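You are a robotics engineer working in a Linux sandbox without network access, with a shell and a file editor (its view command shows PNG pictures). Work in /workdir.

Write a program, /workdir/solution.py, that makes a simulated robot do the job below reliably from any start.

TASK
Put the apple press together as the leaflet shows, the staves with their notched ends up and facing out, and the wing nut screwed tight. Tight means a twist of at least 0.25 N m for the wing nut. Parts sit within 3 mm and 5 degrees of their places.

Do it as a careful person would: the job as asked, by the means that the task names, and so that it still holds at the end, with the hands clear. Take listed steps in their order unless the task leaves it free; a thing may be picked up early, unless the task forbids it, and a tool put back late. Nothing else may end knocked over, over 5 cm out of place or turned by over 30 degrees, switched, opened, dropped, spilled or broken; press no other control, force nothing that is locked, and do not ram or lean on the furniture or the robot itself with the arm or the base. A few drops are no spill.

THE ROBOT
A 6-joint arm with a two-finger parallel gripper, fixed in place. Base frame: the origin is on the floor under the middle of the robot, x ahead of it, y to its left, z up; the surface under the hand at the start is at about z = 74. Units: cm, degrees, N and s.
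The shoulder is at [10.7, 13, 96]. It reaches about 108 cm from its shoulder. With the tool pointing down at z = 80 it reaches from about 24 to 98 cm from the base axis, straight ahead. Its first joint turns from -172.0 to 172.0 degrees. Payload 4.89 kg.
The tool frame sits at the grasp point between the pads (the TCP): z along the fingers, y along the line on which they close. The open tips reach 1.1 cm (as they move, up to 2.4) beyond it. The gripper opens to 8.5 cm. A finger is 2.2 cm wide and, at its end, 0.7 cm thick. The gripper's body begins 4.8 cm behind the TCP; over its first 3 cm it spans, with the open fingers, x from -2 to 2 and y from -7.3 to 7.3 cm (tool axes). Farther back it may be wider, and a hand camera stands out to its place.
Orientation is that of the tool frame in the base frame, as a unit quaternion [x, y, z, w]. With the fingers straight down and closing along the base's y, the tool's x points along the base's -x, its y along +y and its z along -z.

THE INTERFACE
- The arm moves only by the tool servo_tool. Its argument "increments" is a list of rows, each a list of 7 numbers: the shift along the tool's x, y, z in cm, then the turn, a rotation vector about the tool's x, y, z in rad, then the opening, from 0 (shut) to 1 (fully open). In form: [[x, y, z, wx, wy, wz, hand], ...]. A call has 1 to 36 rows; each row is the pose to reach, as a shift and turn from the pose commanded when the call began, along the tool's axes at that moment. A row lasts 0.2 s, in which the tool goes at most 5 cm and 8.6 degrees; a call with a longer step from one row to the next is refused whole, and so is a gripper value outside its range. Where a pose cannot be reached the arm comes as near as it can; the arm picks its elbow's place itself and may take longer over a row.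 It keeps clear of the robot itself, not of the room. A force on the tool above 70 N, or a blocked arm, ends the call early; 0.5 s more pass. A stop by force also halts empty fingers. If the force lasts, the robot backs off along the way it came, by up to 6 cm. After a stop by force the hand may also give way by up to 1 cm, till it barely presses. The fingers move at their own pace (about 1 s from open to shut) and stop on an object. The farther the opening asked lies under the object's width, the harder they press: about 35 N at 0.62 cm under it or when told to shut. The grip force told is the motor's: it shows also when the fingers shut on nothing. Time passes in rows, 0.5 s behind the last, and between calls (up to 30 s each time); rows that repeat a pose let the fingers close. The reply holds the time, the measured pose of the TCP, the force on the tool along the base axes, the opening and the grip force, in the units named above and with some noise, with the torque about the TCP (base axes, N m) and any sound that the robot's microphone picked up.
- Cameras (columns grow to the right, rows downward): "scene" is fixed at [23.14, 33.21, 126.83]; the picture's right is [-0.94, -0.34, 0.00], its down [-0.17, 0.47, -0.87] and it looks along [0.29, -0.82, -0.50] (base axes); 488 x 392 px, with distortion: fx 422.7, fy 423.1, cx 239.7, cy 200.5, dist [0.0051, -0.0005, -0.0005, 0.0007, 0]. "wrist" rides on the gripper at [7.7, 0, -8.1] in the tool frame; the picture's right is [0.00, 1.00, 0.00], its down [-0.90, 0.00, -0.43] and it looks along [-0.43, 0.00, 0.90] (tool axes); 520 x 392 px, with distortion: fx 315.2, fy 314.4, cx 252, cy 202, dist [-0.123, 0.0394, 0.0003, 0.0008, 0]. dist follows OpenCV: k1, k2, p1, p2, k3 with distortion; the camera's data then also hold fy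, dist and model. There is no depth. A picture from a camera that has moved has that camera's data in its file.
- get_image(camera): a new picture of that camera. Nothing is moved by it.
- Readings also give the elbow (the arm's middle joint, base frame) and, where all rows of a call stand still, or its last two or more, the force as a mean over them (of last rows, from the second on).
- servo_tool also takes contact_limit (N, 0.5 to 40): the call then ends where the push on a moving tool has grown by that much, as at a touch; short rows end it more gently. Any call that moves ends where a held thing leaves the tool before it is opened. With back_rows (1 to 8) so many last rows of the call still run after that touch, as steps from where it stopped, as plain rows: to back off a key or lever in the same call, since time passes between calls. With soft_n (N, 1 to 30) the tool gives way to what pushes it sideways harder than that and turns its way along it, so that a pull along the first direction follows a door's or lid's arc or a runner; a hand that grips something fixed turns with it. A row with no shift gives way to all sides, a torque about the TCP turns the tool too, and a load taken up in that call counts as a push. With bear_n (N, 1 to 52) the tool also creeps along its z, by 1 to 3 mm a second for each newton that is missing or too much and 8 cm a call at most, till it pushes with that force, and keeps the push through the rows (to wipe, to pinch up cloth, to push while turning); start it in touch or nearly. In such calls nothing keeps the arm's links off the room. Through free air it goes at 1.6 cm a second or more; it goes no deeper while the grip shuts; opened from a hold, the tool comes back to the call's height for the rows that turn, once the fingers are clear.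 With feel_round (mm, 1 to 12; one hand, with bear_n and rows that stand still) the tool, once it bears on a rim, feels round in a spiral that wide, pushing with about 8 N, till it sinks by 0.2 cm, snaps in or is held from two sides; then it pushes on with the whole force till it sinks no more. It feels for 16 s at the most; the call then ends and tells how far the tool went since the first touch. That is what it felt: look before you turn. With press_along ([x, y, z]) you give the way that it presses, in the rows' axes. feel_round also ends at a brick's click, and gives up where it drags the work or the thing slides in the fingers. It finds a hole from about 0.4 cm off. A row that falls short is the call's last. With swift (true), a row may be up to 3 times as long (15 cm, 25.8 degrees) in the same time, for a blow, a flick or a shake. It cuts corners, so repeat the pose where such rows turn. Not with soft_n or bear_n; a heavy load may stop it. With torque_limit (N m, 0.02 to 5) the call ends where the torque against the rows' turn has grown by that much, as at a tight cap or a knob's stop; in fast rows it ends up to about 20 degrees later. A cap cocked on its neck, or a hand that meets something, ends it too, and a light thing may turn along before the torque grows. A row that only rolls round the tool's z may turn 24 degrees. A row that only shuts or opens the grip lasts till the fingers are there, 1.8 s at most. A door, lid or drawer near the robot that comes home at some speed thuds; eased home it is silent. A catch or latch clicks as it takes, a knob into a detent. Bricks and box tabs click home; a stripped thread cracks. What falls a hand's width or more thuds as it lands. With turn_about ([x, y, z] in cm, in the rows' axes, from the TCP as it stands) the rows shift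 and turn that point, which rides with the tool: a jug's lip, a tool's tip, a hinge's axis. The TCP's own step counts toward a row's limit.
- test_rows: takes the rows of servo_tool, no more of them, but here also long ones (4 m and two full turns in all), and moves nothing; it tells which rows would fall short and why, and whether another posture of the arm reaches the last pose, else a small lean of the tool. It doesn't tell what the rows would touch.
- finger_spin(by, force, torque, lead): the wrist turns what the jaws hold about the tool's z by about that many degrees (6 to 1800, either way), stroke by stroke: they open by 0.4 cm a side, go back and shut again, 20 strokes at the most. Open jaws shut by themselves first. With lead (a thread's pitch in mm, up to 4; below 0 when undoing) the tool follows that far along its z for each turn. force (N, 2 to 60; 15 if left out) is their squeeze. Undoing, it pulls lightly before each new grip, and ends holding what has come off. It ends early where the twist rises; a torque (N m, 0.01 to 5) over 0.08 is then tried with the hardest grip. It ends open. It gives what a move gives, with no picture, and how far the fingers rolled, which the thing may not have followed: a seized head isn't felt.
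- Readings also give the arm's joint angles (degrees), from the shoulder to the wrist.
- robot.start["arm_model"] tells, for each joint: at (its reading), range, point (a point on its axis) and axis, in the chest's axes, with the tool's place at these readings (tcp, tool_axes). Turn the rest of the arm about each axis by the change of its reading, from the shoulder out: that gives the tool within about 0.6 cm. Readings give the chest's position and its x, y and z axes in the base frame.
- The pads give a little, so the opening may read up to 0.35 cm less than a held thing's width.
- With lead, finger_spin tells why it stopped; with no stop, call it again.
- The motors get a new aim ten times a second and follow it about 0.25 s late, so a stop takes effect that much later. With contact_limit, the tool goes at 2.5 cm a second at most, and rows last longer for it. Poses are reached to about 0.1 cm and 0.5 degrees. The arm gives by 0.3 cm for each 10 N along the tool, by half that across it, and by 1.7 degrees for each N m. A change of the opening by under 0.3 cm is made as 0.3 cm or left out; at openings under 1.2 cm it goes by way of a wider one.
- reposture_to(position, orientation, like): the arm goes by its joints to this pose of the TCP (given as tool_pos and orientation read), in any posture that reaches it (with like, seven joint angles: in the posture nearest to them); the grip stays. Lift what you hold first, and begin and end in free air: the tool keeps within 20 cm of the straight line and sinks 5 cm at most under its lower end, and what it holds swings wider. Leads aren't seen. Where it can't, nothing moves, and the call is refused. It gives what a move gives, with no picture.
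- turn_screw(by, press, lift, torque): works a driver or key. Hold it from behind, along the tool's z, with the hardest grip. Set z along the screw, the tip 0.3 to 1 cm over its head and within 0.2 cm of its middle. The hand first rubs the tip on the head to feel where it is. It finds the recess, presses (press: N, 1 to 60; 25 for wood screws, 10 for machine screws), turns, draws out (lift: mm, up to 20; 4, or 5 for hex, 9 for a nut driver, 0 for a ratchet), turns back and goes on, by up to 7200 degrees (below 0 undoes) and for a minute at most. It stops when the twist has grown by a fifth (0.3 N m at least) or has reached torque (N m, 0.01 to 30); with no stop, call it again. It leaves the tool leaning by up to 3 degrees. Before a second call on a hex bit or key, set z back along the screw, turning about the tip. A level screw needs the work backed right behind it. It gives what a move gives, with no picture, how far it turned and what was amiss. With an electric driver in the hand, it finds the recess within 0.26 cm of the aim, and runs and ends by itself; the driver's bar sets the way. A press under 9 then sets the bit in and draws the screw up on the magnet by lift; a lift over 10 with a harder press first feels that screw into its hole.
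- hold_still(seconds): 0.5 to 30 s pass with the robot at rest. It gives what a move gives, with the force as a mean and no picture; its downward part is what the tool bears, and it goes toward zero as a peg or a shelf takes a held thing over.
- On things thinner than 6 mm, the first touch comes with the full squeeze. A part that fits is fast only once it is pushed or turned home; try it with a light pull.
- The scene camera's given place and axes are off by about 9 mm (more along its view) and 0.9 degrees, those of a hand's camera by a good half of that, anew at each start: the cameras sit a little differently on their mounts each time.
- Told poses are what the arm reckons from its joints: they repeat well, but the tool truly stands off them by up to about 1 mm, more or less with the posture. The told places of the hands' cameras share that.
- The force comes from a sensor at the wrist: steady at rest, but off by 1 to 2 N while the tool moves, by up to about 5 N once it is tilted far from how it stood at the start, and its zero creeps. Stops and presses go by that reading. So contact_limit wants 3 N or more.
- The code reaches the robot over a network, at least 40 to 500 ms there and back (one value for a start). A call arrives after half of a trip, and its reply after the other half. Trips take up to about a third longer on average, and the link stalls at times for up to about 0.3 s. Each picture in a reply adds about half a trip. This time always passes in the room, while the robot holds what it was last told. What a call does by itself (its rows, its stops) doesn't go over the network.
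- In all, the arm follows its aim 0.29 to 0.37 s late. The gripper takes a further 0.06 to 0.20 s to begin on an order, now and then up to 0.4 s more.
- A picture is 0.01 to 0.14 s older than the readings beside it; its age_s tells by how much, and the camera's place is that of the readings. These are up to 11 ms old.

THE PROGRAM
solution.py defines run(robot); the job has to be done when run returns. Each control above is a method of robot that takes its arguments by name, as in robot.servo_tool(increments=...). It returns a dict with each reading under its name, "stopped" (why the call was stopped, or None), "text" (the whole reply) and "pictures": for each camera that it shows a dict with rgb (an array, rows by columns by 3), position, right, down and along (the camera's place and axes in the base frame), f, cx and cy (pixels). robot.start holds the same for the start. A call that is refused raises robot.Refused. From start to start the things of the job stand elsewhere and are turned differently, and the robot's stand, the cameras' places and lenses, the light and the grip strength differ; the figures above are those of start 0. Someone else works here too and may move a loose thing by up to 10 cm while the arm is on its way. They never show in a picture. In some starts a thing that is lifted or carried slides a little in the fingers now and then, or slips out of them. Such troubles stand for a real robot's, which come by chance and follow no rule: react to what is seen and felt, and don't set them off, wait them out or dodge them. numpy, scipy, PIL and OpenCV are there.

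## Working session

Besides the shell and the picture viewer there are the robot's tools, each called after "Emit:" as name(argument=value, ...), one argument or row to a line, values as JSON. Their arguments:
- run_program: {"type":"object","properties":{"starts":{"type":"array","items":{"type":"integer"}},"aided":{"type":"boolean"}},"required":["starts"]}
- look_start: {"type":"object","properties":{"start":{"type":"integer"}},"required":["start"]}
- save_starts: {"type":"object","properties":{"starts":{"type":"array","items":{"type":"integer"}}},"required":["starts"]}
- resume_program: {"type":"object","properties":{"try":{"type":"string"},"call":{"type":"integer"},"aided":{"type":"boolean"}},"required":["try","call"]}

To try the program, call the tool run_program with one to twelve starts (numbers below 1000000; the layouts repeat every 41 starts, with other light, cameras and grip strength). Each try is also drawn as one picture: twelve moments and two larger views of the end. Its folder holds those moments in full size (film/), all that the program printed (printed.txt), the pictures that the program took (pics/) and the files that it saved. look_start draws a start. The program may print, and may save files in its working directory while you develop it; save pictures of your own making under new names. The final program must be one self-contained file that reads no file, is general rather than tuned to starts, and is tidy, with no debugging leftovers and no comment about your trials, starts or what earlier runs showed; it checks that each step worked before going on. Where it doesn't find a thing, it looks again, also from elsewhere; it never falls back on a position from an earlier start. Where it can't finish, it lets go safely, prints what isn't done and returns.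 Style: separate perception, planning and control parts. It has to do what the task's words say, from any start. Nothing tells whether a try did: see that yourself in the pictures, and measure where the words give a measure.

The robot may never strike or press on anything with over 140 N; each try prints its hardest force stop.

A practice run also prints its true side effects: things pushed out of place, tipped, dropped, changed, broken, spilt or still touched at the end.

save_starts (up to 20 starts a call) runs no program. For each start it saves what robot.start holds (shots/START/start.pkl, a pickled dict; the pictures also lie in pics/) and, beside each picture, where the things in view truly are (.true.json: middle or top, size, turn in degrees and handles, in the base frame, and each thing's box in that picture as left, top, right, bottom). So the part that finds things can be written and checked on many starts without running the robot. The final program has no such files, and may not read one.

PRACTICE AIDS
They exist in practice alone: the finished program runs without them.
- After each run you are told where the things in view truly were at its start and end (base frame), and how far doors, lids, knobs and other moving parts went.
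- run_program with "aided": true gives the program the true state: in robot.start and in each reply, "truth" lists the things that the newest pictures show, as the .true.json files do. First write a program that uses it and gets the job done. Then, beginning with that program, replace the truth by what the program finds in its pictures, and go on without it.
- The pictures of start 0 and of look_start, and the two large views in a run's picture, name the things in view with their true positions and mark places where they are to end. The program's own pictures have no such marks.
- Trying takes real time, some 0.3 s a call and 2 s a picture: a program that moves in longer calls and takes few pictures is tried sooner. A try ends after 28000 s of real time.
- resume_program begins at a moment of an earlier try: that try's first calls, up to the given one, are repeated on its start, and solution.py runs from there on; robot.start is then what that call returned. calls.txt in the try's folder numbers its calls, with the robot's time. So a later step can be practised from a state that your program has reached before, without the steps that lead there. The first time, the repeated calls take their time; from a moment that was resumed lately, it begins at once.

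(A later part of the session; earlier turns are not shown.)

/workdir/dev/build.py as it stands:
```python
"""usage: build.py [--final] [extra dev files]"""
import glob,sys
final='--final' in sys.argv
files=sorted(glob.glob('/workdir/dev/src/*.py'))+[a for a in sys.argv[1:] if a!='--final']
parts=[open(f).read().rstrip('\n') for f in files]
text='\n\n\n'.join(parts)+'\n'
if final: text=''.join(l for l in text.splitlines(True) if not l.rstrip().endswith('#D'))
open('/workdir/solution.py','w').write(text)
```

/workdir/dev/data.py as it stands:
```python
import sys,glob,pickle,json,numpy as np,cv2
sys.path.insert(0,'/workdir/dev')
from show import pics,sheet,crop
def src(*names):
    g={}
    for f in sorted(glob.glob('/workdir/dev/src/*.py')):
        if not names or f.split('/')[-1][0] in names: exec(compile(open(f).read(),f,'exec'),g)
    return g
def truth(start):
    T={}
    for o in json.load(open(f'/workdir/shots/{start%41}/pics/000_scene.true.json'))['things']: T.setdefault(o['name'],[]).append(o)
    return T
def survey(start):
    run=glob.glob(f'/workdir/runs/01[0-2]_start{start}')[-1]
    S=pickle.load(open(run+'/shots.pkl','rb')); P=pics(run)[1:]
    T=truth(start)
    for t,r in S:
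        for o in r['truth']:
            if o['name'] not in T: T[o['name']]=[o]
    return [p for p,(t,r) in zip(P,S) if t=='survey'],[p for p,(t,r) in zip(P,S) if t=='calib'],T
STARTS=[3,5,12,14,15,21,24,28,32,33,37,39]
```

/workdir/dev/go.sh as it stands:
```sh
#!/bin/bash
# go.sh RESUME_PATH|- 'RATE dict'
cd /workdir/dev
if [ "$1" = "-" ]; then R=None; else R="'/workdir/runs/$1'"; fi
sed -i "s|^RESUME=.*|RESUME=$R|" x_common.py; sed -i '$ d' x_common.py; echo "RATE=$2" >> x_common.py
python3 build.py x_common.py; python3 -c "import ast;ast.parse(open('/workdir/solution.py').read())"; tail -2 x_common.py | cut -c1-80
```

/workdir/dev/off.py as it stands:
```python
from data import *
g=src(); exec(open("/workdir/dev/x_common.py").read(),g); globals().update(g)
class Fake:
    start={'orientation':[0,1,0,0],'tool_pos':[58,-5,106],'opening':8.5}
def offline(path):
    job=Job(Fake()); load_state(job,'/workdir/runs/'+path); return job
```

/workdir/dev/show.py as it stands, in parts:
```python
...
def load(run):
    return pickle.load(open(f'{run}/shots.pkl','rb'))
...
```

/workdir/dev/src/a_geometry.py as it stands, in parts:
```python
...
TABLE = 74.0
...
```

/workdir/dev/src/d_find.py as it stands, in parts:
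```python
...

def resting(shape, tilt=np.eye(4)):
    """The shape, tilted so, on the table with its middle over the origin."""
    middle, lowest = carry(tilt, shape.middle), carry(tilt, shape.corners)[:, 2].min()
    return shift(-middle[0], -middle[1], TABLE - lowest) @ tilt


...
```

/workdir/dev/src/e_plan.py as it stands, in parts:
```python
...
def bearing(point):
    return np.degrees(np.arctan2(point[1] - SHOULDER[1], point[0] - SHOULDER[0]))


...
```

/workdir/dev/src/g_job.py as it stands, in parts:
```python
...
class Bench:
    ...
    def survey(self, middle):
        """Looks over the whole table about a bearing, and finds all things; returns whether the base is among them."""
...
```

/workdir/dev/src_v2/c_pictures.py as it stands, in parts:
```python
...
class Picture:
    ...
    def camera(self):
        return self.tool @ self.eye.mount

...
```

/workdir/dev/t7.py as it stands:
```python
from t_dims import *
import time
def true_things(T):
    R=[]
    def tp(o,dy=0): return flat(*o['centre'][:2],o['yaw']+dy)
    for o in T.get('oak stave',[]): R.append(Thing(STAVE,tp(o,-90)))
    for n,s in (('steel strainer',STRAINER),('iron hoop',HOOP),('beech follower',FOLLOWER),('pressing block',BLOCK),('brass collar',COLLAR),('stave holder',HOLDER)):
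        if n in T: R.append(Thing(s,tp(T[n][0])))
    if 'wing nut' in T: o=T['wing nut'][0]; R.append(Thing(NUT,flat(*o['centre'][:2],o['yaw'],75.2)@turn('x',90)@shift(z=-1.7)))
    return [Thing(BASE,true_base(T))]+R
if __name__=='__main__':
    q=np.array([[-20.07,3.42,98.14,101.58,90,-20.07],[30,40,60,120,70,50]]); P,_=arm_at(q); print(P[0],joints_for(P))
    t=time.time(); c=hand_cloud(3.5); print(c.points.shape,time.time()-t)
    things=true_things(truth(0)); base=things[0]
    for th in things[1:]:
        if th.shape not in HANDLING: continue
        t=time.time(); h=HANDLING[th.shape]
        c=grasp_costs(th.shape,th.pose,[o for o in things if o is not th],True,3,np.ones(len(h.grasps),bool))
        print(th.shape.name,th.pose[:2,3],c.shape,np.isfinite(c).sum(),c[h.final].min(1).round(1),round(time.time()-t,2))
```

```bash
cd /workdir/dev; cat src/g_job.py
```

```text
# =============================================================================
# The job
# =============================================================================

STEPS = [STRAINER, *[STAVE] * 8, HOOP, FOLLOWER, BLOCK, COLLAR, NUT]
SEATS = {STRAINER: FLOOR, HOOP: FLOOR + STAVE_SHOULDER, FOLLOWER: 5.4, BLOCK: 14.6, COLLAR: 17.0, NUT: THREAD_START}
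NUT_SEAT = 18.2
TIGHT = 0.42
TRIES = 12
LOOK = np.zeros((1, 3))
PROBES = np.r_[LOOK, LOOK, circle(0.18, count=4)[[1, 3, 0, 2]], LOOK, circle(0.33, count=8)[[2, 6, 1, 5, 3, 7, 0, 4]]]
SIDES = ((-65, 62), (65, 62), (160, 75), (0, 45))


class Bench:
    """What stands where on the table, and the looking that keeps this true."""

    def __init__(self, arm):
        self.arm, self.base, self.table = arm, None, None
        self.mounted, self.loose, self.scenery, self.clutter = [], [], [], []

    def things(self, without=None):
        return [thing for thing in [self.base, *self.mounted, *self.loose, *self.scenery] if thing and thing is not without]

    def obstacles(self, without=None):
        return self.things(without) + self.clutter

    def missing(self):
        """The shape of each part that is not accounted for."""
        known = [thing.shape for thing in [*self.mounted, *self.loose, self.arm.load] if thing]
        return [shape for k, shape in enumerate(STEPS) if STEPS[:k].count(shape) >= known.count(shape)]

    def places(self, shape):
        """The poses on the press that a part of this shape can be put to."""
        if shape is NUT:
            return raised(self.base.pose, SEATS[NUT]) @ spins(30)[:6]
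        if shape is not STAVE:
            return [raised(self.base.pose, SEATS[shape]) @ turn("z", 90)]
        pockets = self.base.pose @ spins(45) @ shift(STAVE_MIDDLE, 0, FLOOR)
        pockets = np.array([pose for pose in pockets if all(gap(pose, part.pose)[0] > 1 for part in self.mounted)])
        room = np.min([shape_cloud(STAVE).distance(raised(pockets, height), self.loose) for height in (0, 8)], 0)
        return pockets[room > 0.3] if (room > 0.3).any() else pockets

    def travel(self, goal, opening=None):
        """Takes the hand to a pose by a free route; returns whether there was one."""
        arm = self.arm
        opening = None if arm.load else opening
        for path in itertools.islice(routes(arm.aim, goal, max(arm.opening, opening or 0), self.obstacles(), arm.load), 4):
            log("NOTE path refused", arm.robot.test_rows(increments=arm.rows(path[np.unique(np.linspace(0, len(path) - 1, 30).astype(int))]))["text"][:300]) if arm.load and not arm.can_follow(path) else 0  #D
            if arm.can_follow(path):
                arm.jaws = opening or arm.jaws
                arm.fly(path)
                return True
        return False

    def look_at(self, point, distance, side, dip):
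        for view in views_near(point, distance, bearing(point) + side, dip)[:8]:
            if self.travel(view, WIDEST):
                return [self.arm.picture()]
        return []

    def look_round(self, point, distance, sides=SIDES):
        point = np.r_[point[:2], TABLE + 3]
        return [picture for side, dip in sides for picture in self.look_at(point, distance, side, dip)]

    def survey(self, middle):
        """Looks over the whole table about a bearing, and finds all things; returns whether the base is among them."""
        arm, pictures = self.arm, []
        arm.glide(aloft(arm.aim, 114), 4)
        for side in (0, 45, -45):
            pictures += [arm.picture() for view in survey_views(middle + side) if self.travel(view, WIDEST)]
            arm.eye.balance([picture.raw for picture in pictures])
            if self.meet_base(pictures):
                break
        else:
            return False
        volume = Volume(pictures, *AREA)
        self.scenery += find(HOLDER, volume, pictures, self.things())
        for shape in LOOKS:
            if shape in STEPS:
                self.loose += find(shape, volume, pictures, self.things(), STEPS.count(shape))
        self.table = table_in(pictures)
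        self.search(self.base.middle)
        self.clutter = [Thing(Clutter(pictures, self.things()), np.eye(4))]
        return True

    def meet_base(self, pictures):
        """Finds the base, adds close pictures of it, and by them finds how the camera sits on the hand."""
        volume = Volume(pictures, *AREA, cell=1.0)
        for pose in volume.candidates(BASE, resting(BASE), ALL_WAYS, 2):
            self.base, self.arm.eye.mount = Thing(BASE, pose), CAMERA_MOUNT
            fit(self.base, in_view(self.base, pictures), reaches=(14, 10, 6, 4, 3), calibrate=True)
            self.scenery = find(LEAFLET, volume, pictures, [self.base], least=0.2)
            centre = carry(self.base.pose, 5 * UP)
            close = [picture for side, dip in ((-95, 70), (0, 50), (95, 70)) for picture in self.look_at(centre, 33, side, dip)]
            pictures[:0] = close
            fit(self.base, in_view(self.base, pictures), reaches=(12, 8, 5, 3), calibrate=True)
            self.base = best_fit(BASE, self.base.pose @ spins(45), close, reaches=(3, 2))[0]
            share = fit(self.base, in_view(self.base, pictures), reaches=(3, 2, 2), calibrate=True)
            log("base %.2f" % share)  #D
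            if share > 0.5:
                return True
        return False

    def follow_base(self):
        """Finds the base again; what is mounted goes with it."""
        pictures, base = self.look_round(self.base.pose[:3, 3], 40), self.base
        volume = Volume(pictures, base.middle[:2] - 30, base.middle[:2] + 30)
        starts = [base.pose]
        for pose in volume.candidates(BASE, resting(BASE), ALL_WAYS, 1):
            starts += list(best_fit(BASE, [pose], pictures, reaches=(10, 6, 3))[0].pose @ spins(45))
        seen = best_fit(BASE, starts, pictures, self.scenery, (6, 3, 2))[0]
        for _ in range(2):
            change = seen.pose @ inverse(base.pose)
            for thing in [base, *self.mounted]:
                thing.pose = change @ thing.pose
            fit(seen, pictures or [self.arm.picture()], reaches=(3, 2), others=self.things(base))
        log("  base again", base.pose[:2, 3], heading_of(base.pose))  #D
        return pictures

    def take_stock(self, point, pictures):
        """Strikes off the parts that the pictures don't show where they were, and looks in them for all that are missing."""
        near = [part for part in self.loose if np.linalg.norm((part.middle - point)[:2]) < 28]
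        gone = [part for part in near if belied(part, pictures, self.things(part), 0.45)]
        self.loose = [part for part in self.loose if part not in gone]
        for shape in self.missing() if pictures else ():
            keep("hunt", shape, pictures, self.things(), point)  #D
            part = Hunt(shape, pictures, self.things(), point, self.clutter).result(self.places(shape))
            if part and part.askew:
                closer = self.look_round(part.middle, 28 + max(part.middle[2] - TABLE - 3, 0))
                keep("hunt", shape, closer + pictures, self.things(), part.middle)  #D
                part = Hunt(shape, closer + pictures, self.things(), part.middle, self.clutter).result([part.pose])
                part = None if not closer or part and belied(part, closer, self.things(), 0.4) else part
            if part and self.table.distance(part.middle) < 0:
                log("  found", shape.name, true_near(part))  #D
                (self.mounted if self.in_place(part) else self.loose).append(part)

    def in_place(self, part):
        """Whether a part whose turn it is sits in a place on the press."""
        if part.shape is NUT or part.shape is not STEPS[len(self.mounted)]:
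            return False
        gaps = [gap(place @ like_turn(part.shape, place, part.pose), part.pose) for place in self.places(part.shape)]
        return any(distance < 0.25 and angle < 3 for distance, angle in gaps)

    def review(self, point):
        """Brings the knowledge of things about a point up to date."""
        if np.linalg.norm((point - self.base.middle)[:2]) < 18:
            self.take_stock(point, self.follow_base())
        else:
            self.take_stock(point, self.look_round(point, 42))

    def search(self, point, shapes=STEPS):
        """Looks about a point in ever wider rings, for as long as a part of these shapes is missing."""
        for spot in point + np.r_[np.zeros((1, 3)), circle(28, count=6), circle(56, count=12)]:
            if set(self.missing()) & set(shapes) and self.table.distance(spot) < 0:
                self.take_stock(spot, self.look_round(spot, 48, ((-40, 55), (40, 55), (-130, 72), (120, 72))))

    def confirm(self, part, pictures):
        """Whether the last picture shows the part about where it was; all of them then refine its pose."""
        look, others, shape = LOOKS[part.shape], self.things(part), part.shape
        if part.askew:
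            seen = best_fit(shape, [part.pose], part.askew + pictures, others, (3, 2), part.play)[0]
            share = 1 - belied(seen, pictures[-1:], others, 0.35)
        else:
            seen, share = best_fit(shape, [spun(part.pose, shape, degrees) for degrees in look.spins], pictures[-1:], others, look.reaches)
            if len(pictures) > 1 and np.linalg.norm(seen.middle - part.middle) < 0.5:
                seen = best_fit(shape, [part.pose, seen.pose], pictures, others, (3, 2))[0]
        log("  confirm %.2f" % share, off(part.pose, seen.pose))  #D
        if share > 0.42:
            part.pose = seen.pose
        else:  #D
            overlay("%04d_lost" % self.arm.reading["t"], pictures[-1], [seen], others=others)  #D
        return share > 0.42

    def sight_base(self, picture):
        """The change of pose that takes the base to where the picture shows it."""
        seen, others = Thing(BASE, self.base.pose), self.things(self.base)
        share = fit(seen, [picture], [0.15, 0.15, 0.003, 0.0005, 0.0005, 0.02], others=others)
        log("  base %.2f" % share, off(self.base.pose, seen.pose)[[0, 1, 5]])  #D
        overlay("%04d_base" % picture.time, picture, [seen], others=others)  #D
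        if gap(seen.pose, self.base.pose)[0] > 0.4 or belied(seen, [picture], others, 0.25):
            raise Setback("the base is not where it was", self.base.middle)
        return seen.pose @ inverse(self.base.pose)


class Job:
    """The steps of the leaflet, each tried again until it is seen and felt to have worked."""

    def __init__(self, robot):
        self.robot, self.arm = robot, Arm(robot)
        self.bench = Bench(self.arm)
        self.move, self.shunned = None, []

    def planner(self, shape):
        return Planner(shape, self.bench.places(shape), self.bench.obstacles(), self.bench.table, self.shunned)

    def options(self, parts):
        """Yields the best move for one of the parts; if there is none, moves that clear their neighbours away."""
        part, move = self.planner(parts[0].shape).fetch(parts)
        if np.isfinite(move.cost):
            yield part, move
        for part, other in itertools.product(parts, self.bench.loose):
            if other not in parts and shape_cloud(part.shape).distance(part.pose[None], [other])[0] < FAR:
                yield from ((other, move) for move in self.planner(other.shape).shift_aside(other))

    def choose(self, shape):
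        """The next part to take, and a move for it that has a free route."""
        bench = self.bench
        parts = [part for part in bench.loose if part.shape is shape]
        for _ in range(6 if parts else 0):
            part, move = next(self.options(parts), (None, None))
            if not part:
                break
            log(part.shape.name, part.middle, "cost %.1f" % move.cost, move.final, "lean %.0f" % (180 - lean_of(part.pose @ move.hold)))  #D
            start = raised(part.pose, 2.5) @ move.hold
            goal = raised(move.target, self.height_over(part.shape, move)) @ move.hold
            if next(routes(start, goal, move.grasp.width, bench.obstacles(part), Thing(part.shape, inverse(move.hold))), None) is not None:
                return part, move
            self.shunned += [part.pose @ move.hold, move.target @ move.hold]
        raise Setback(f"found no way to move the {shape.name}", parts[0].middle if parts else bench.base.middle)

    @staticmethod
    def height_over(shape, move):
        return overhead(shape, move.target) if move.final else 2.0

    def approach(self, part, move):
        """Brings the open hand round a part, looking twice on the way; returns the move as it is then."""
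        arm, planned, pictures = self.arm, part.pose @ move.hold, []
        for back in (4.0, 0.0):
            pictures.append(arm.picture())
            if not self.bench.confirm(part, pictures):
                self.bench.loose.remove(part)
                raise Setback(f"the {part.shape.name} is not where it was", part.middle)
            move = adapted(move, part, planned)
            goal = part.pose @ move.hold
            if gap(planned, goal)[0] > 1.0 or gap(planned, goal)[1] > 10:
                raise Setback(f"the {part.shape.name} stands otherwise than was thought")
            if arm.feel_toward(goal @ shift(z=-back), 0.5, 6) and gap(arm.pose, goal)[0] > 0.35:
                raise Setback(f"the hand met something on its way to the {part.shape.name}", part.middle)
        return move

    def take(self, part, move):
        """Grips a part and lifts it."""
        arm, planned, jaws = self.arm, part.pose @ move.hold, jaws_round(move.grasp, True)
        clear = planned @ shift(z=-STAND_OFF)
        if not self.bench.travel(clear, jaws):
            self.shunned.append(planned)
            raise Setback(f"found no way to the {part.shape.name}")
        try:
            move = self.approach(part, move)
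            slack = to_twist(inverse(arm.pose) @ part.pose @ move.hold) * [1, 0, 1, 0, 1, 0]
            arm.set_jaws(0)
            say(arm, "shut")  #D
            if abs(arm.opening - move.grasp.width) > 0.5:
                arm.set_jaws(jaws)
                raise Setback(f"the fingers did not close squarely on the {part.shape.name}", part.middle)
        except Setback:
            self.shunned.append(planned)
            arm.glide(clear)
            raise
        self.bench.loose.remove(part)
        self.move, arm.load = move, Load(part.shape, from_twist(slack) @ inverse(move.hold), arm.opening)
        sabotage(self, "lift")  #D
        arm.glide(raised(arm.aim, 2.5), 1.0)

    def bring(self, move, doubt):
        """Carries the load to just above its target, looking at both; returns the tool's pose for the target."""
        arm, bench, load = self.arm, self.bench, self.arm.load
        height = self.height_over(load.shape, move)
        if not bench.travel(raised(move.target, height) @ inverse(load.pose)):
            self.shunned.append(move.target @ move.hold)
            raise Setback(f"found no way to carry the {load.shape.name}")
        sabotage(self, "over")  #D
        picture = arm.picture()
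        keep("held", load.shape, [picture], bench.things(), load.pose)  #D
        share = load.follow(picture, bench.things(), doubt)
        if not move.final:
            return move.target @ inverse(load.pose)
        if share < 0.2:
            raise Setback(f"the {load.shape.name} is not in the fingers as it was taken")
        change = bench.sight_base(picture)
        if height > move.entry + 2:
            arm.glide(raised(move.target, move.entry + 1.5) @ inverse(load.pose))
            change = bench.sight_base(arm.picture())
        return change @ move.target @ inverse(load.pose)

    def lower(self, goal, entry, pushes=4):
        """Lowers the load by touch toward a goal, pushing a little harder at each stop; returns how far short it ends."""
        arm, stops = self.arm, 0
        arm.line_up(raised(goal, entry + 0.6), arm.load.pose[:3, 3])
        short, unloaded = entry + 0.6, arm.reading["contact_force"][2]
        while stops < pushes and short > -1.2:
            if short > entry - 0.5 > 0.3:
                stopped = arm.feel_toward(raised(arm.aim, entry - 0.8 - short), 0.2, 4 + 3 * stops)
            elif short > 1.2:
                stopped = arm.feel_toward(raised(arm.aim, 0.6 - short), 0.5, 7 + 2 * stops)
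            else:
                stopped = arm.feel_toward(raised(arm.aim, -1.5 - short), 0.2, 5 + 2 * stops)
            short, stops = arm.pose[2, 3] - goal[2, 3], stops + stopped
            say(arm, "down %s" % loc(goal @ arm.load.pose, arm.pose @ arm.load.pose))  #D
            if stopped and short < 0.3 or arm.reading["contact_force"][2] > unloaded + 12:
                break
        return short

    def seat(self, move):
        """Lowers the load into its place; where it lands on a rim, looks again and feels round for the way in."""
        arm, name = self.arm, self.arm.load.shape.name
        for k, offset in enumerate(PROBES):
            if not offset.any():
                goal = self.bring(move, float(k == 0))
            short = self.lower(shift(*move.target[:3, :3] @ offset) @ goal, move.entry, 2 if offset.any() else 4)
            log("   seat %d short %.2f" % (k, short), "err", (inverse(flat(0, 0, heading_of(goal), 0))[:3, :3] @ off(goal @ arm.load.pose, arm.pose @ arm.load.pose)[:3])[:2])  #D
            if -1.0 < short < min(0.55 * move.entry, 0.8):
                return
            arm.glide(raised(arm.pose, move.entry + 0.8 - short), 1.0)
        self.shunned.append(move.target @ move.hold)
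        raise Setback(f"the {name} would not go into its place", self.bench.base.middle)

    def release(self, move):
        """Lets go of the load and draws the hand back; returns the part."""
        arm = self.arm
        part, arm.load = Thing(arm.load.shape, move.target), None
        (self.bench.mounted if move.final else self.bench.loose).append(part)
        arm.set_jaws(jaws_round(move.grasp, False))
        arm.glide(arm.aim @ shift(z=-STAND_OFF))
        return part

    def put_down(self, move):
        """Sets the load down on the table."""
        self.lower(self.bring(move, 1), move.entry)
        part = self.release(move)
        if lean_of(part.pose) > 1:
            self.bench.loose.remove(part)
            self.bench.review(part.middle)

    def put_on(self, move):
        """Puts the load on the press, and looks whether it stays there."""
        arm, bench = self.arm, self.bench
        self.seat(move)
        part = self.release(move)
        picture = arm.picture()
        overlay("%04d_left" % picture.time, picture, [part], others=bench.things(part))  #D
        if belied(part, [picture], bench.things(part), 0.2):
            bench.mounted.remove(part)
            bench.review(part.middle)
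            if part.shape in bench.missing():
                bench.mounted.append(part)

    def screw_on(self, move):
        """Sets the nut on the spindle and turns it, stroke by stroke, until it is tight."""
        arm = self.arm
        targets = move.target @ spins(10)
        roll = joints_for(targets @ inverse(arm.load.pose))[:, 5]
        move = move._replace(target=targets[np.nan_to_num(np.abs(roll + 155), nan=360).argmin()])
        self.seat(move)
        top, turned, stroke = arm.pose[2, 3], 0, 250
        for _ in range(30):
            start = arm.pose
            stopped = arm.roll(stroke, bear_n=4, soft_n=2, torque_limit=0.2)
            stroke = wrap(heading_of(start) - heading_of(arm.pose) - stroke / 2) + stroke / 2
            say(arm, "turn %.0f %s %s" % (stroke, off(start, arm.pose)[:3], arm.reading["wrist_torque"]))  #D
            if arm.load:
                self.try_thread()
            if stopped and self.tighten():
                log("   tight after", turned + stroke)  #D
                arm.set_jaws(NUT_SPAN + 1.4)
                arm.glide(raised(arm.aim, STAND_OFF))
                self.bench.mounted.append(Thing(NUT, flat(*self.bench.base.pose[:2, 3], heading_of(arm.pose) + 90, TABLE + NUT_SEAT)))
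                return
            turned, stroke = turned + stroke, 180
            self.regrip((start[:2, 3] + arm.pose[:2, 3]) / 2, top - min(0.15 + PITCH * turned / 360, THREAD_START - NUT_SEAT))
        arm.set_jaws(NUT_SPAN + 1.4)
        arm.glide(raised(arm.aim, STAND_OFF))
        raise Setback("the wing nut does not get tight", self.bench.base.middle)

    def try_thread(self):
        """Pulls lightly at the nut, which is no load any more if the thread holds it."""
        arm = self.arm
        seated = arm.pose
        if not arm.feel_toward(raised(seated, 0.9), 0.1, 8):
            raise Setback("the wing nut did not take the thread")
        say(arm, "pull %s" % off(seated, arm.pose))  #D
        arm.load = None
        arm.glide(seated)

    def regrip(self, centre, height):
        """Lets go of the nut and takes it again half a turn back, if the wrist has room for that."""
        arm = self.arm
        upright = flat(*centre, heading_of(arm.pose), height) @ turn("x", 180)
        back = 180 if arm.reading["joint angles"][-1] > 15 else 0
        arm.set_jaws(NUT_SPAN + 1.4)
        arm.fly([upright @ turn("z", -angle) for angle in range(0, back + 1, 20)])
        arm.set_jaws(0)

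    def tighten(self):
        """Turns on in small steps; returns whether the twist has become enough."""
        for _ in range(10):
            self.arm.roll(3)
            log("   twist", self.arm.reading["wrist_torque"])  #D
            if self.arm.reading["wrist_torque"][2] > TIGHT:
                return True
        return False

    def empty_hand(self):
        """Puts a load that could not be mounted down on the table."""
        for move in self.planner(self.arm.load.shape).set_aside(self.move):
            return self.put_down(move)
        raise Setback(f"found no place to put the {self.arm.load.shape.name} down")

    def mount(self, shape):
        """Gets one more part of a shape onto the press; returns whether it is there."""
        arm, bench, count, where = self.arm, self.bench, len(self.bench.mounted), None
        self.shunned = []
        for _ in range(TRIES):
            try:
                if where is not None:
                    point, where = where, None
                    bench.review(point)
                    bench.search(point, [shape])
                if arm.load:
                    self.empty_hand()
                self.take(*self.choose(shape))
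                if not self.move.final:
                    self.put_down(self.move)
                elif shape is NUT:
                    self.screw_on(self.move)
                else:
                    self.put_on(self.move)
            except Setback as setback:
                print(f"Setback: {setback}")
                where = setback.where
                say(arm, "at %s" % arm.pose[:3, 3])  #D
            if len(bench.mounted) > count:
                return True
        return False

    def assemble(self):
        """Does the steps in their order, as far as they can be done."""
        scene = self.robot.start["pictures"]["scene"]
        eye, along = np.array(scene["position"]), np.array(scene["along"])
        if self.bench.base or self.bench.survey(bearing(eye + along * (TABLE + 6 - eye[2]) / along[2])):
            for shape in STEPS[len(self.bench.mounted):]:
                save_state(self)  #D
                if not self.mount(shape):
                    break

    def finish(self):
        """Leaves the hand empty and clear of the press, looks at the result and tells what is not done."""
        arm, bench = self.arm, self.bench
        if arm.load:
            self.empty_hand()
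        if bench.mounted:
            pictures = bench.look_round(bench.base.pose[:3, 3], 45, SIDES[:2])
            for part in bench.mounted[9:]:
                if belied(part, pictures, bench.things(part), 0.2):
                    print(f"The {part.shape.name} is not seen in its place.")


def run(robot):
    robot = Counted(robot)  #D
    job = Job(robot)
    resume(job)  #D
    for stage in (job.assemble, job.finish):
        try:
            stage()
        except Setback as setback:
            print(f"Setback: {setback}")
    left = [shape.name for shape in STEPS[len(job.bench.mounted):]]
    print("Not mounted: " + ", ".join(left) if left else "The press is put together and its wing nut is tight.")
    print(" " * 1600)  #D
```

```bash
cd /workdir/dev; ls ../runs | tail -30; ls ../runs/026_start25 ../runs/026_start26 | grep -v jpg | tr '\n' ' '; cat rep.py rep2.py t20.py; tail -30 ../runs/026_start26/printed.txt | cut -c1-200
```

```text
022_start1
022_start2
022_start3
022_start4
023_start1
023_start2
023_start3
023_start4
024_start10
024_start11
024_start12
024_start5
024_start6
024_start7
024_start8
024_start9
025_start13
025_start14
025_start15
025_start16
025_start17
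025_start18
025_start19
025_start20
026_start21
026_start22
026_start23
026_start24
026_start25
026_start26
../runs/026_start25: calls.txt film film.png held_0157_2.pkl held_0314_5.pkl held_0362_6.pkl held_0402_7.pkl held_0455_8.pkl held_0491_9.pkl held_0626_12.pkl held_0661_13.pkl held_0700_14.pkl held_0735_15.pkl held_0890_18.pkl held_0921_19.pkl held_1041_21.pkl hunt_0131_1.pkl hunt_0226_3.pkl hunt_0256_4.pkl hunt_0558_10.pkl hunt_0592_11.pkl hunt_0811_16.pkl hunt_0849_17.pkl hunt_0985_20.pkl hunt_1105_22.pkl hunt_1130_23.pkl pics printed.txt solution.py state_156.pkl state_180.pkl state_203.pkl state_252.pkl state_327.pkl state_346.pkl state_38.pkl state_389.pkl state_503.pkl state_547.pkl state_83.pkl  ../runs/026_start26: calls.txt film film.png held_0096_1.pkl hunt_0122_2.pkl hunt_0153_3.pkl hunt_0176_4.pkl hunt_0206_5.pkl hunt_0239_6.pkl hunt_0273_7.pkl hunt_0295_8.pkl hunt_0307_9.pkl hunt_0326_10.pkl hunt_0345_11.pkl pics printed.txt solution.py state_37.pkl """compact report of runs: rep.py NNN [start]"""
import sys,glob,re
for d in sorted(glob.glob('/workdir/runs/%s_start%s'%(sys.argv[1],sys.argv[2] if len(sys.argv)>2 else '*')),key=lambda d:int(d.split('start')[1])):
    print('==',d.split('/')[-1]); line=''
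    for l in open(d+'/printed.txt'):
        l=l.strip(); m=re.match(r'(\w[\w ]*) \[.*cost ([\d.inf]+) (\w+) lean (\d+)',l)
        if m: print(line); line='%-8s%s%s/%s'%(m[1][:8],'' if m[3]=='True' else 'H',m[2],m[4])
        elif l.startswith('confirm'): line+=' c'+l.split()[1][1:]
        elif l.startswith('held'):
            v=[float(x) for x in re.findall(r'-?\d+\.?\d*',l)]
            line+=' h(%s)'%' '.join(l.split()[1:4]).replace('0.','.')+(' SLID%s'%v[3:] if max(map(abs,v[3:]))>.01 else '')
        elif re.match(r'base [\d.]+ \[',l): v=[float(x) for x in re.findall(r'-?\d+\.?\d*',l)]; line+=' b%s/%.0f'%(l.split()[1][1:],100*(v[1]**2+v[2]**2)**.5)
        elif l.startswith('down'): line+='!' if 'STOP' in l else ''
        elif l.startswith('seat'): line+=' seat%s:%s'%(l.split()[1],l.split()[3])
        elif l.startswith('support'): w=l.split(); line+=' s%s'%w[-3][1:] if w[1]!='base' else ''
        elif l.startswith(('found','Setback','hunt','base again','Not','The','Trace','tight','SABO')) or 'Error' in l: line+='\n   >> '+l[:150]+'\n   '
    print(line)
"""only the troubles of runs: rep2.py NNN [start]"""
import sys,glob,re
for d in sorted(glob.glob('/workdir/runs/%s_start%s'%(sys.argv[1],sys.argv[2] if len(sys.argv)>2 else '*')),key=lambda d:int(d.split('start')[1])):
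    print('==',d.split('/')[-1],end=''); seen={}; t=0; busy=False
    for l in open(d+'/printed.txt'):
        l=l.strip(); m=re.match(r'(\w[\w ]*) \[.*cost ([\d.inf]+) (\w+) lean (\d+)',l); n=re.search(r' t (\d+)',l); t=n[1] if n else t
        o=''
        if m:
            if busy or m[3]!='True': o=' <%s %s%s/%s>'%(m[1][:6],'' if m[3]=='True' else 'H',m[2],m[4])
        elif l.startswith('STATE'): busy=False; st=l.split()[1]
        elif l.startswith('SABO'): o='\n SAB z%.0f'%float(re.findall(r'[\d.]+',l)[-1])
        elif l.startswith('Setback'):
            busy=True; o=('' if 'slipped' in l else '\n')+' [%s@%s] '%(st if 'st' in dir() else '',t)+l[9:75].replace('slipped out of the fingers','OUT')
            seen[l]=seen.get(l,0)+1
            if 'no way' in l and seen[l]>1: o='.'; busy=False
        elif l.startswith('hunt'):
            v=re.findall(r'-?\d+\.?\d*',l); o=' {%s %s z%.1f d%s%s}'%(l.split()[1][:6],v[0],float(v[3]),','.join('%.1f'%float(x) for x in v[4:7]).replace('-0.0','0').replace('0.0','0'),' FREE' if 'free' in l else '')
        elif l.startswith('found'): o=' '+l.split()[-1]
        elif l.startswith('seat') and l.split()[1]!='0': o=' seat%s:%s'%(l.split()[1],l.split()[3])
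        elif l.startswith(('Not','The ','Trace','NOTE')) or 'Error' in l: o='\n '+l[:120]
        print(o,end='')
    print()
import sys,time
exec(open('off.py').read())
job=offline(sys.argv[1]); b=job.bench
sh,P,things,pt=unkeep('/workdir/runs/'+sys.argv[2]); part=Hunt(sh,P,things,pt,b.clutter).result(b.places(sh))
print(b.in_place(part)); b.loose=[t for t in things if t.shape in STEPS and not any(gap(t.pose,m.pose)[0]<1 for m in b.mounted)]+[part]
t=time.time(); part,move=job.planner(sh).fetch([part]); print(time.time()-t,move.cost,move.final,move.grasp.width,lean_of(part.pose@move.hold),move.target[:3,2:].T)
    support strainer 0.56 of 442
strainer [110.67  19.38  78.05] cost inf True lean 68
Setback: found no way to move the strainer
   at [ 91.25  15.74 101.68] t 426.8  [0.5, 0.7, -0.5] 8.48 
    support strainer 0.55 of 442
strainer [110.67  19.38  78.05] cost inf True lean 68
Setback: found no way to move the strainer
   at [ 91.24  15.79 101.68] t 445.5  [0.4, 1.1, -0.2] 8.48 
    support strainer 0.57 of 442
strainer [110.67  19.38  78.05] cost inf True lean 68
Setback: found no way to move the strainer
   at [ 91.2   15.8  101.74] t 464.5  [0.3, 0.6, -0.9] 8.48 
    support strainer 0.57 of 442
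strainer [110.67  19.38  78.05] cost inf True lean 68
Setback: found no way to move the strainer
   at [ 91.19  15.83 101.68] t 483.6  [0.2, 1.2, -0.7] 8.48 
    support strainer 0.56 of 442
strainer [110.67  19.38  78.05] cost inf True lean 68
Setback: found no way to move the strainer
   at [ 91.21  15.79 101.76] t 503.3  [0.6, 1.0, 0.0] 8.48 
    support strainer 0.55 of 442
strainer [110.67  19.38  78.05] cost inf True lean 68
Setback: found no way to move the strainer
   at [ 91.21  15.76 101.74] t 522.7  [-0.4, 0.7, -0.7] 8.48 
    support strainer 0.56 of 442
strainer [110.67  19.38  78.05] cost inf True lean 68
Setback: found no way to move the strainer
   at [ 91.25  15.79 101.72] t 542.8  [0.3, 1.1, -0.3] 8.48 
Not mounted: strainer, stave, stave, stave, stave, stave, stave, stave, stave, hoop, follower, block, collar, wing nut
                                                                                                                                                                                                        
```

```bash
cd /workdir/dev; python3 rep2.py 026 26 | cut -c1-600; sed -n 36,62p ../runs/026_start26/calls.txt | cut -c1-100; python3 rep2.py 026 25 | tail -3 | cut -c1-700; sed -n 546,562p ../runs/026_start25/calls.txt | cut -c1-100
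```

```text
== 026_start26
 SAB z98 [37@90] the strainer OUT {strain 0.46 z78.0 d0.7,0.8,0 FREE} 74.07 <strain inf/68>
 [37@100] found no way to move the strainer <strain inf/68>..........
 Not mounted: strainer, stave, stave, stave, stave, stave, stave, stave, stave, hoop, follower, block, collar, wing nut
36 47.4 s servo_tool
37 47.5 s get_image
38 77.8 s test_rows
39 82.2 s servo_tool
40 82.4 s get_image
41 85.6 s servo_tool
42 85.8 s get_image
43 88.6 s servo_tool
44 90.4 s servo_tool
45 91.8 s servo_tool
46 92.1 s test_rows
47 96.1 s servo_tool
48 96.3 s get_image
49 98.1 s servo_tool
50 100.2 s servo_tool
51 100.4 s test_rows
52 105.0 s servo_tool
53 105.2 s get_image
54 105.5 s test_rows
55 110.3 s servo_tool
56 111.7 s servo_tool
57 111.9 s get_image
58 112.2 s test_rows
59 115.8 s servo_tool
60 116.0 s get_image
61 116.3 s test_rows
62 121.1 s servo_tool
 SAB z107 [547@1075] the follower OUT {follow 1.03 z77.2 d-0.9,0,-0.4} {follow 0.98 z77.3 d0.7,0.6,-0.4 FREE} 0.10 <follow inf/100>
 [547@1082] found no way to move the follower <follow inf/100>..........
 Not mounted: follower, block, collar, wing nut
546 1056.6 s servo_tool
547 1056.9 s get_image
548 1058.4 s test_rows
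549 1064.0 s servo_tool
550 1066.3 s servo_tool
551 1066.7 s get_image
552 1070.0 s servo_tool
553 1070.3 s get_image
554 1073.1 s servo_tool
555 1075.1 s servo_tool
556 1076.7 s servo_tool
557 1077.1 s test_rows
558 1080.0 s servo_tool
559 1082.4 s servo_tool
560 1082.7 s test_rows
561 1087.5 s servo_tool
562 1087.9 s get_image
```

```bash
cd /workdir/dev; ./go.sh 026_start25/state_547.pkl '{}'
```

```text
    if rng.random()<RATE.get(a.load.shape.name,RATE['*']): FUSE[:]=int(rng.integ
RATE={}
```

Emit:
resume_program(
  try="026_start25",
  call=559,
  aided=true,
)

```text
start 25: the program crashed; ended at 1083 s after 0 calls; force stops 0; side effects: none; picture: runs/027_start25/film.png
truly, at the start (base frame, cm): press base middle [32.6, 59.9, 84.0], turned 78.0 degrees; oak stave middle [14.1, 41.9, 79.5], turned 28.0 degrees; oak stave middle [25.7, 44.9, 79.5], turned -177.0 degrees; oak stave middle [32.1, 41.2, 79.5], turned 149.0 degrees; oak stave middle [18.8, 43.4, 79.5], turned 94.0 degrees; oak stave middle [9.8, 49.4, 79.5], turned -93.0 degrees; oak stave middle [5.7, 44.3, 79.5], turned 101.0 degrees; oak stave middle [-2.2, 37.8, 79.5], turned 171.0 degrees; oak stave middle [5.3, 51.6, 79.5], turned 83.0 degrees; steel strainer middle [57.6, 68.3, 75.2], turned 47.0 degrees; iron hoop middle [58.2, 45.2, 74.9], turned 156.0 degrees; beech follower middle [72.9, 74.7, 78.6], turned 150.0 degrees; pressing block middle [7.8, 72.6, 75.2], turned 156.0 degrees; brass collar middle [-11.4, 40.5, 74.6], turned -110.0 degrees; wing nut middle [-10.0, 48.2, 75.2], turned -27.0 degrees; stave holder middle [8.0, 61.0, 75.3], turned 0.0 degrees
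truly, at the end (base frame, cm): press base middle [32.6, 59.9, 84.0], turned 78.0 degrees; oak stave middle [32.7, 66.1, 82.5], turned 169.0 degrees; oak stave middle [25.5, 61.3, 82.5], turned -101.0 degrees; oak stave middle [30.3, 54.1, 82.5], turned -12.0 degrees; oak stave middle [36.6, 63.5, 82.5], turned 124.0 degrees; oak stave middle [28.2, 65.2, 82.5], turned -147.0 degrees; oak stave middle [37.5, 58.9, 82.5], turned 79.0 degrees; oak stave middle [26.4, 56.8, 82.5], turned -56.0 degrees; oak stave middle [34.9, 55.0, 82.5], turned 33.0 degrees; steel strainer middle [31.4, 60.2, 78.2], turned 78.0 degrees; iron hoop middle [31.5, 60.2, 86.5], turned 79.0 degrees; beech follower middle [59.4, 74.4, 77.2], turned -18.0 degrees; pressing block middle [7.8, 72.6, 75.2], turned 156.0 degrees; brass collar middle [-11.4, 40.5, 74.6], turned -110.0 degrees; wing nut middle [-10.0, 48.2, 75.2], turned -27.0 degrees; leaflet middle [39.2, 89.2, 87.3], turned -3.0 degrees
Traceback (most recent call last):
  File "solution.py", line 2075, in run
    stage()
    ~~~~~^^
  File "solution.py", line 2049, in assemble
    scene = self.robot.start["pictures"]["scene"]
            ~~~~~~~~~~~~~~~~~~~~~~~~~~~~^^^^^^^^^
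KeyError: 'scene'
```

```bash
cd /workdir/dev; python3 - <<'E'
p='src/g_job.py'; s=open(p).read()
s=s.replace('''        scene = self.robot.start["pictures"]["scene"]
        eye, along = np.array(scene["position"]), np.array(scene["along"])
        if self.bench.base or self.bench.survey(bearing(eye + along * (TABLE + 6 - eye[2]) / along[2])):
''','''        if self.bench.base or self.bench.survey(bearing(aim_of(self.robot.start["pictures"]["scene"]))):
''')
open(p,'w').write(s)
p='src/d_find.py'; s=open(p).read()
s=s.replace('''def resting(shape, tilt''','''def aim_of(camera):
    """The point just over the table at which a fixed camera looks."""
    eye, along = np.array(camera["position"]), np.array(camera["along"])
    return eye + along * (TABLE + 6 - eye[2]) / along[2]


def resting(shape, tilt''')
open(p,'w').write(s)
E
./go.sh 026_start25/state_547.pkl '{}'
```

```text
    if rng.random()<RATE.get(a.load.shape.name,RATE['*']): FUSE[:]=int(rng.integ
RATE={}
```

Emit:
resume_program(
  try="026_start25",
  call=559,
  aided=true,
)

```text
start 25: the program ran to its end; ended at 1576 s after 233 calls; force stops 0; side effects: none; picture: runs/028_start25/film.png
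truly, at the start (base frame, cm): press base middle [32.6, 59.9, 84.0], turned 78.0 degrees; oak stave middle [14.1, 41.9, 79.5], turned 28.0 degrees; oak stave middle [25.7, 44.9, 79.5], turned -177.0 degrees; oak stave middle [32.1, 41.2, 79.5], turned 149.0 degrees; oak stave middle [18.8, 43.4, 79.5], turned 94.0 degrees; oak stave middle [9.8, 49.4, 79.5], turned -93.0 degrees; oak stave middle [5.7, 44.3, 79.5], turned 101.0 degrees; oak stave middle [-2.2, 37.8, 79.5], turned 171.0 degrees; oak stave middle [5.3, 51.6, 79.5], turned 83.0 degrees; steel strainer middle [57.6, 68.3, 75.2], turned 47.0 degrees; iron hoop middle [58.2, 45.2, 74.9], turned 156.0 degrees; beech follower middle [72.9, 74.7, 78.6], turned 150.0 degrees; pressing block middle [7.8, 72.6, 75.2], turned 156.0 degrees; brass collar middle [-11.4, 40.5, 74.6], turned -110.0 degrees; wing nut middle [-10.0, 48.2, 75.2], turned -27.0 degrees; stave holder middle [8.0, 61.0, 75.3], turned 0.0 degrees
truly, at the end (base frame, cm): press base middle [32.6, 59.9, 84.0], turned 78.0 degrees; oak stave middle [32.7, 66.1, 82.5], turned 169.0 degrees; oak stave middle [25.5, 61.3, 82.5], turned -101.0 degrees; oak stave middle [30.3, 54.1, 82.5], turned -12.0 degrees; oak stave middle [36.6, 63.5, 82.5], turned 124.0 degrees; oak stave middle [28.2, 65.2, 82.5], turned -147.0 degrees; oak stave middle [37.5, 58.9, 82.5], turned 79.0 degrees; oak stave middle [26.4, 56.8, 82.5], turned -56.0 degrees; oak stave middle [34.9, 55.1, 82.5], turned 33.0 degrees; steel strainer middle [31.4, 60.2, 78.2], turned 78.0 degrees; iron hoop middle [31.5, 60.2, 86.5], turned 79.0 degrees; beech follower middle [31.4, 60.1, 84.0], turned -47.0 degrees; pressing block middle [31.5, 60.1, 89.8], turned 79.0 degrees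; brass collar middle [31.5, 60.1, 91.6], turned -12.0 degrees; wing nut middle [31.5, 60.1, 93.9], turned -75.0 degrees
-4.8, 3.9] 5.56 
   turn 180 [ 0.05 -0.03 -0.1 ] [0.05, -0.05, 0.03] t 1510.0  [-0.3, -3.9, 2.6] 5.56 
   turn 180 [ 0.07 -0.07 -0.08] [0.09, -0.04, 0.04] t 1520.5  [-0.6, -4.8, 3.4] 5.56 
   turn 180 [ 0.05 -0.08 -0.1 ] [0.05, -0.1, 0.05] t 1530.5  [0.1, -3.7, 1.1] 5.56 
   turn 180 [ 0.08 -0.07 -0.08] [0.09, -0.15, 0.05] t 1540.5  [-0.8, -4.9, 4.3] 5.56 
   turn 180 [ 0.06 -0.1  -0.1 ] [0.02, -0.07, 0.04] t 1550.5  [-0.4, -4.0, 2.5] 5.56 
   turn 123 [ 0.07 -0.01 -0.06] [-0.1, -0.18, -0.37] t 1560.5 stopped in row 9: the torque grew by the amount asked; the commanded pose is now the measured one [-1.3, -0.6, 0.6] 5.56 
   twist [0.05, -0.17, 0.45]
   tight after 2173.5594970411685
    support hoop 0.93 of 352
    support follower 0.93 of 40
    support block 0.82 of 158
    support collar 0.24 of 69
    support wing nut 0.96 of 105
The press is put together and its wing nut is tight.
```

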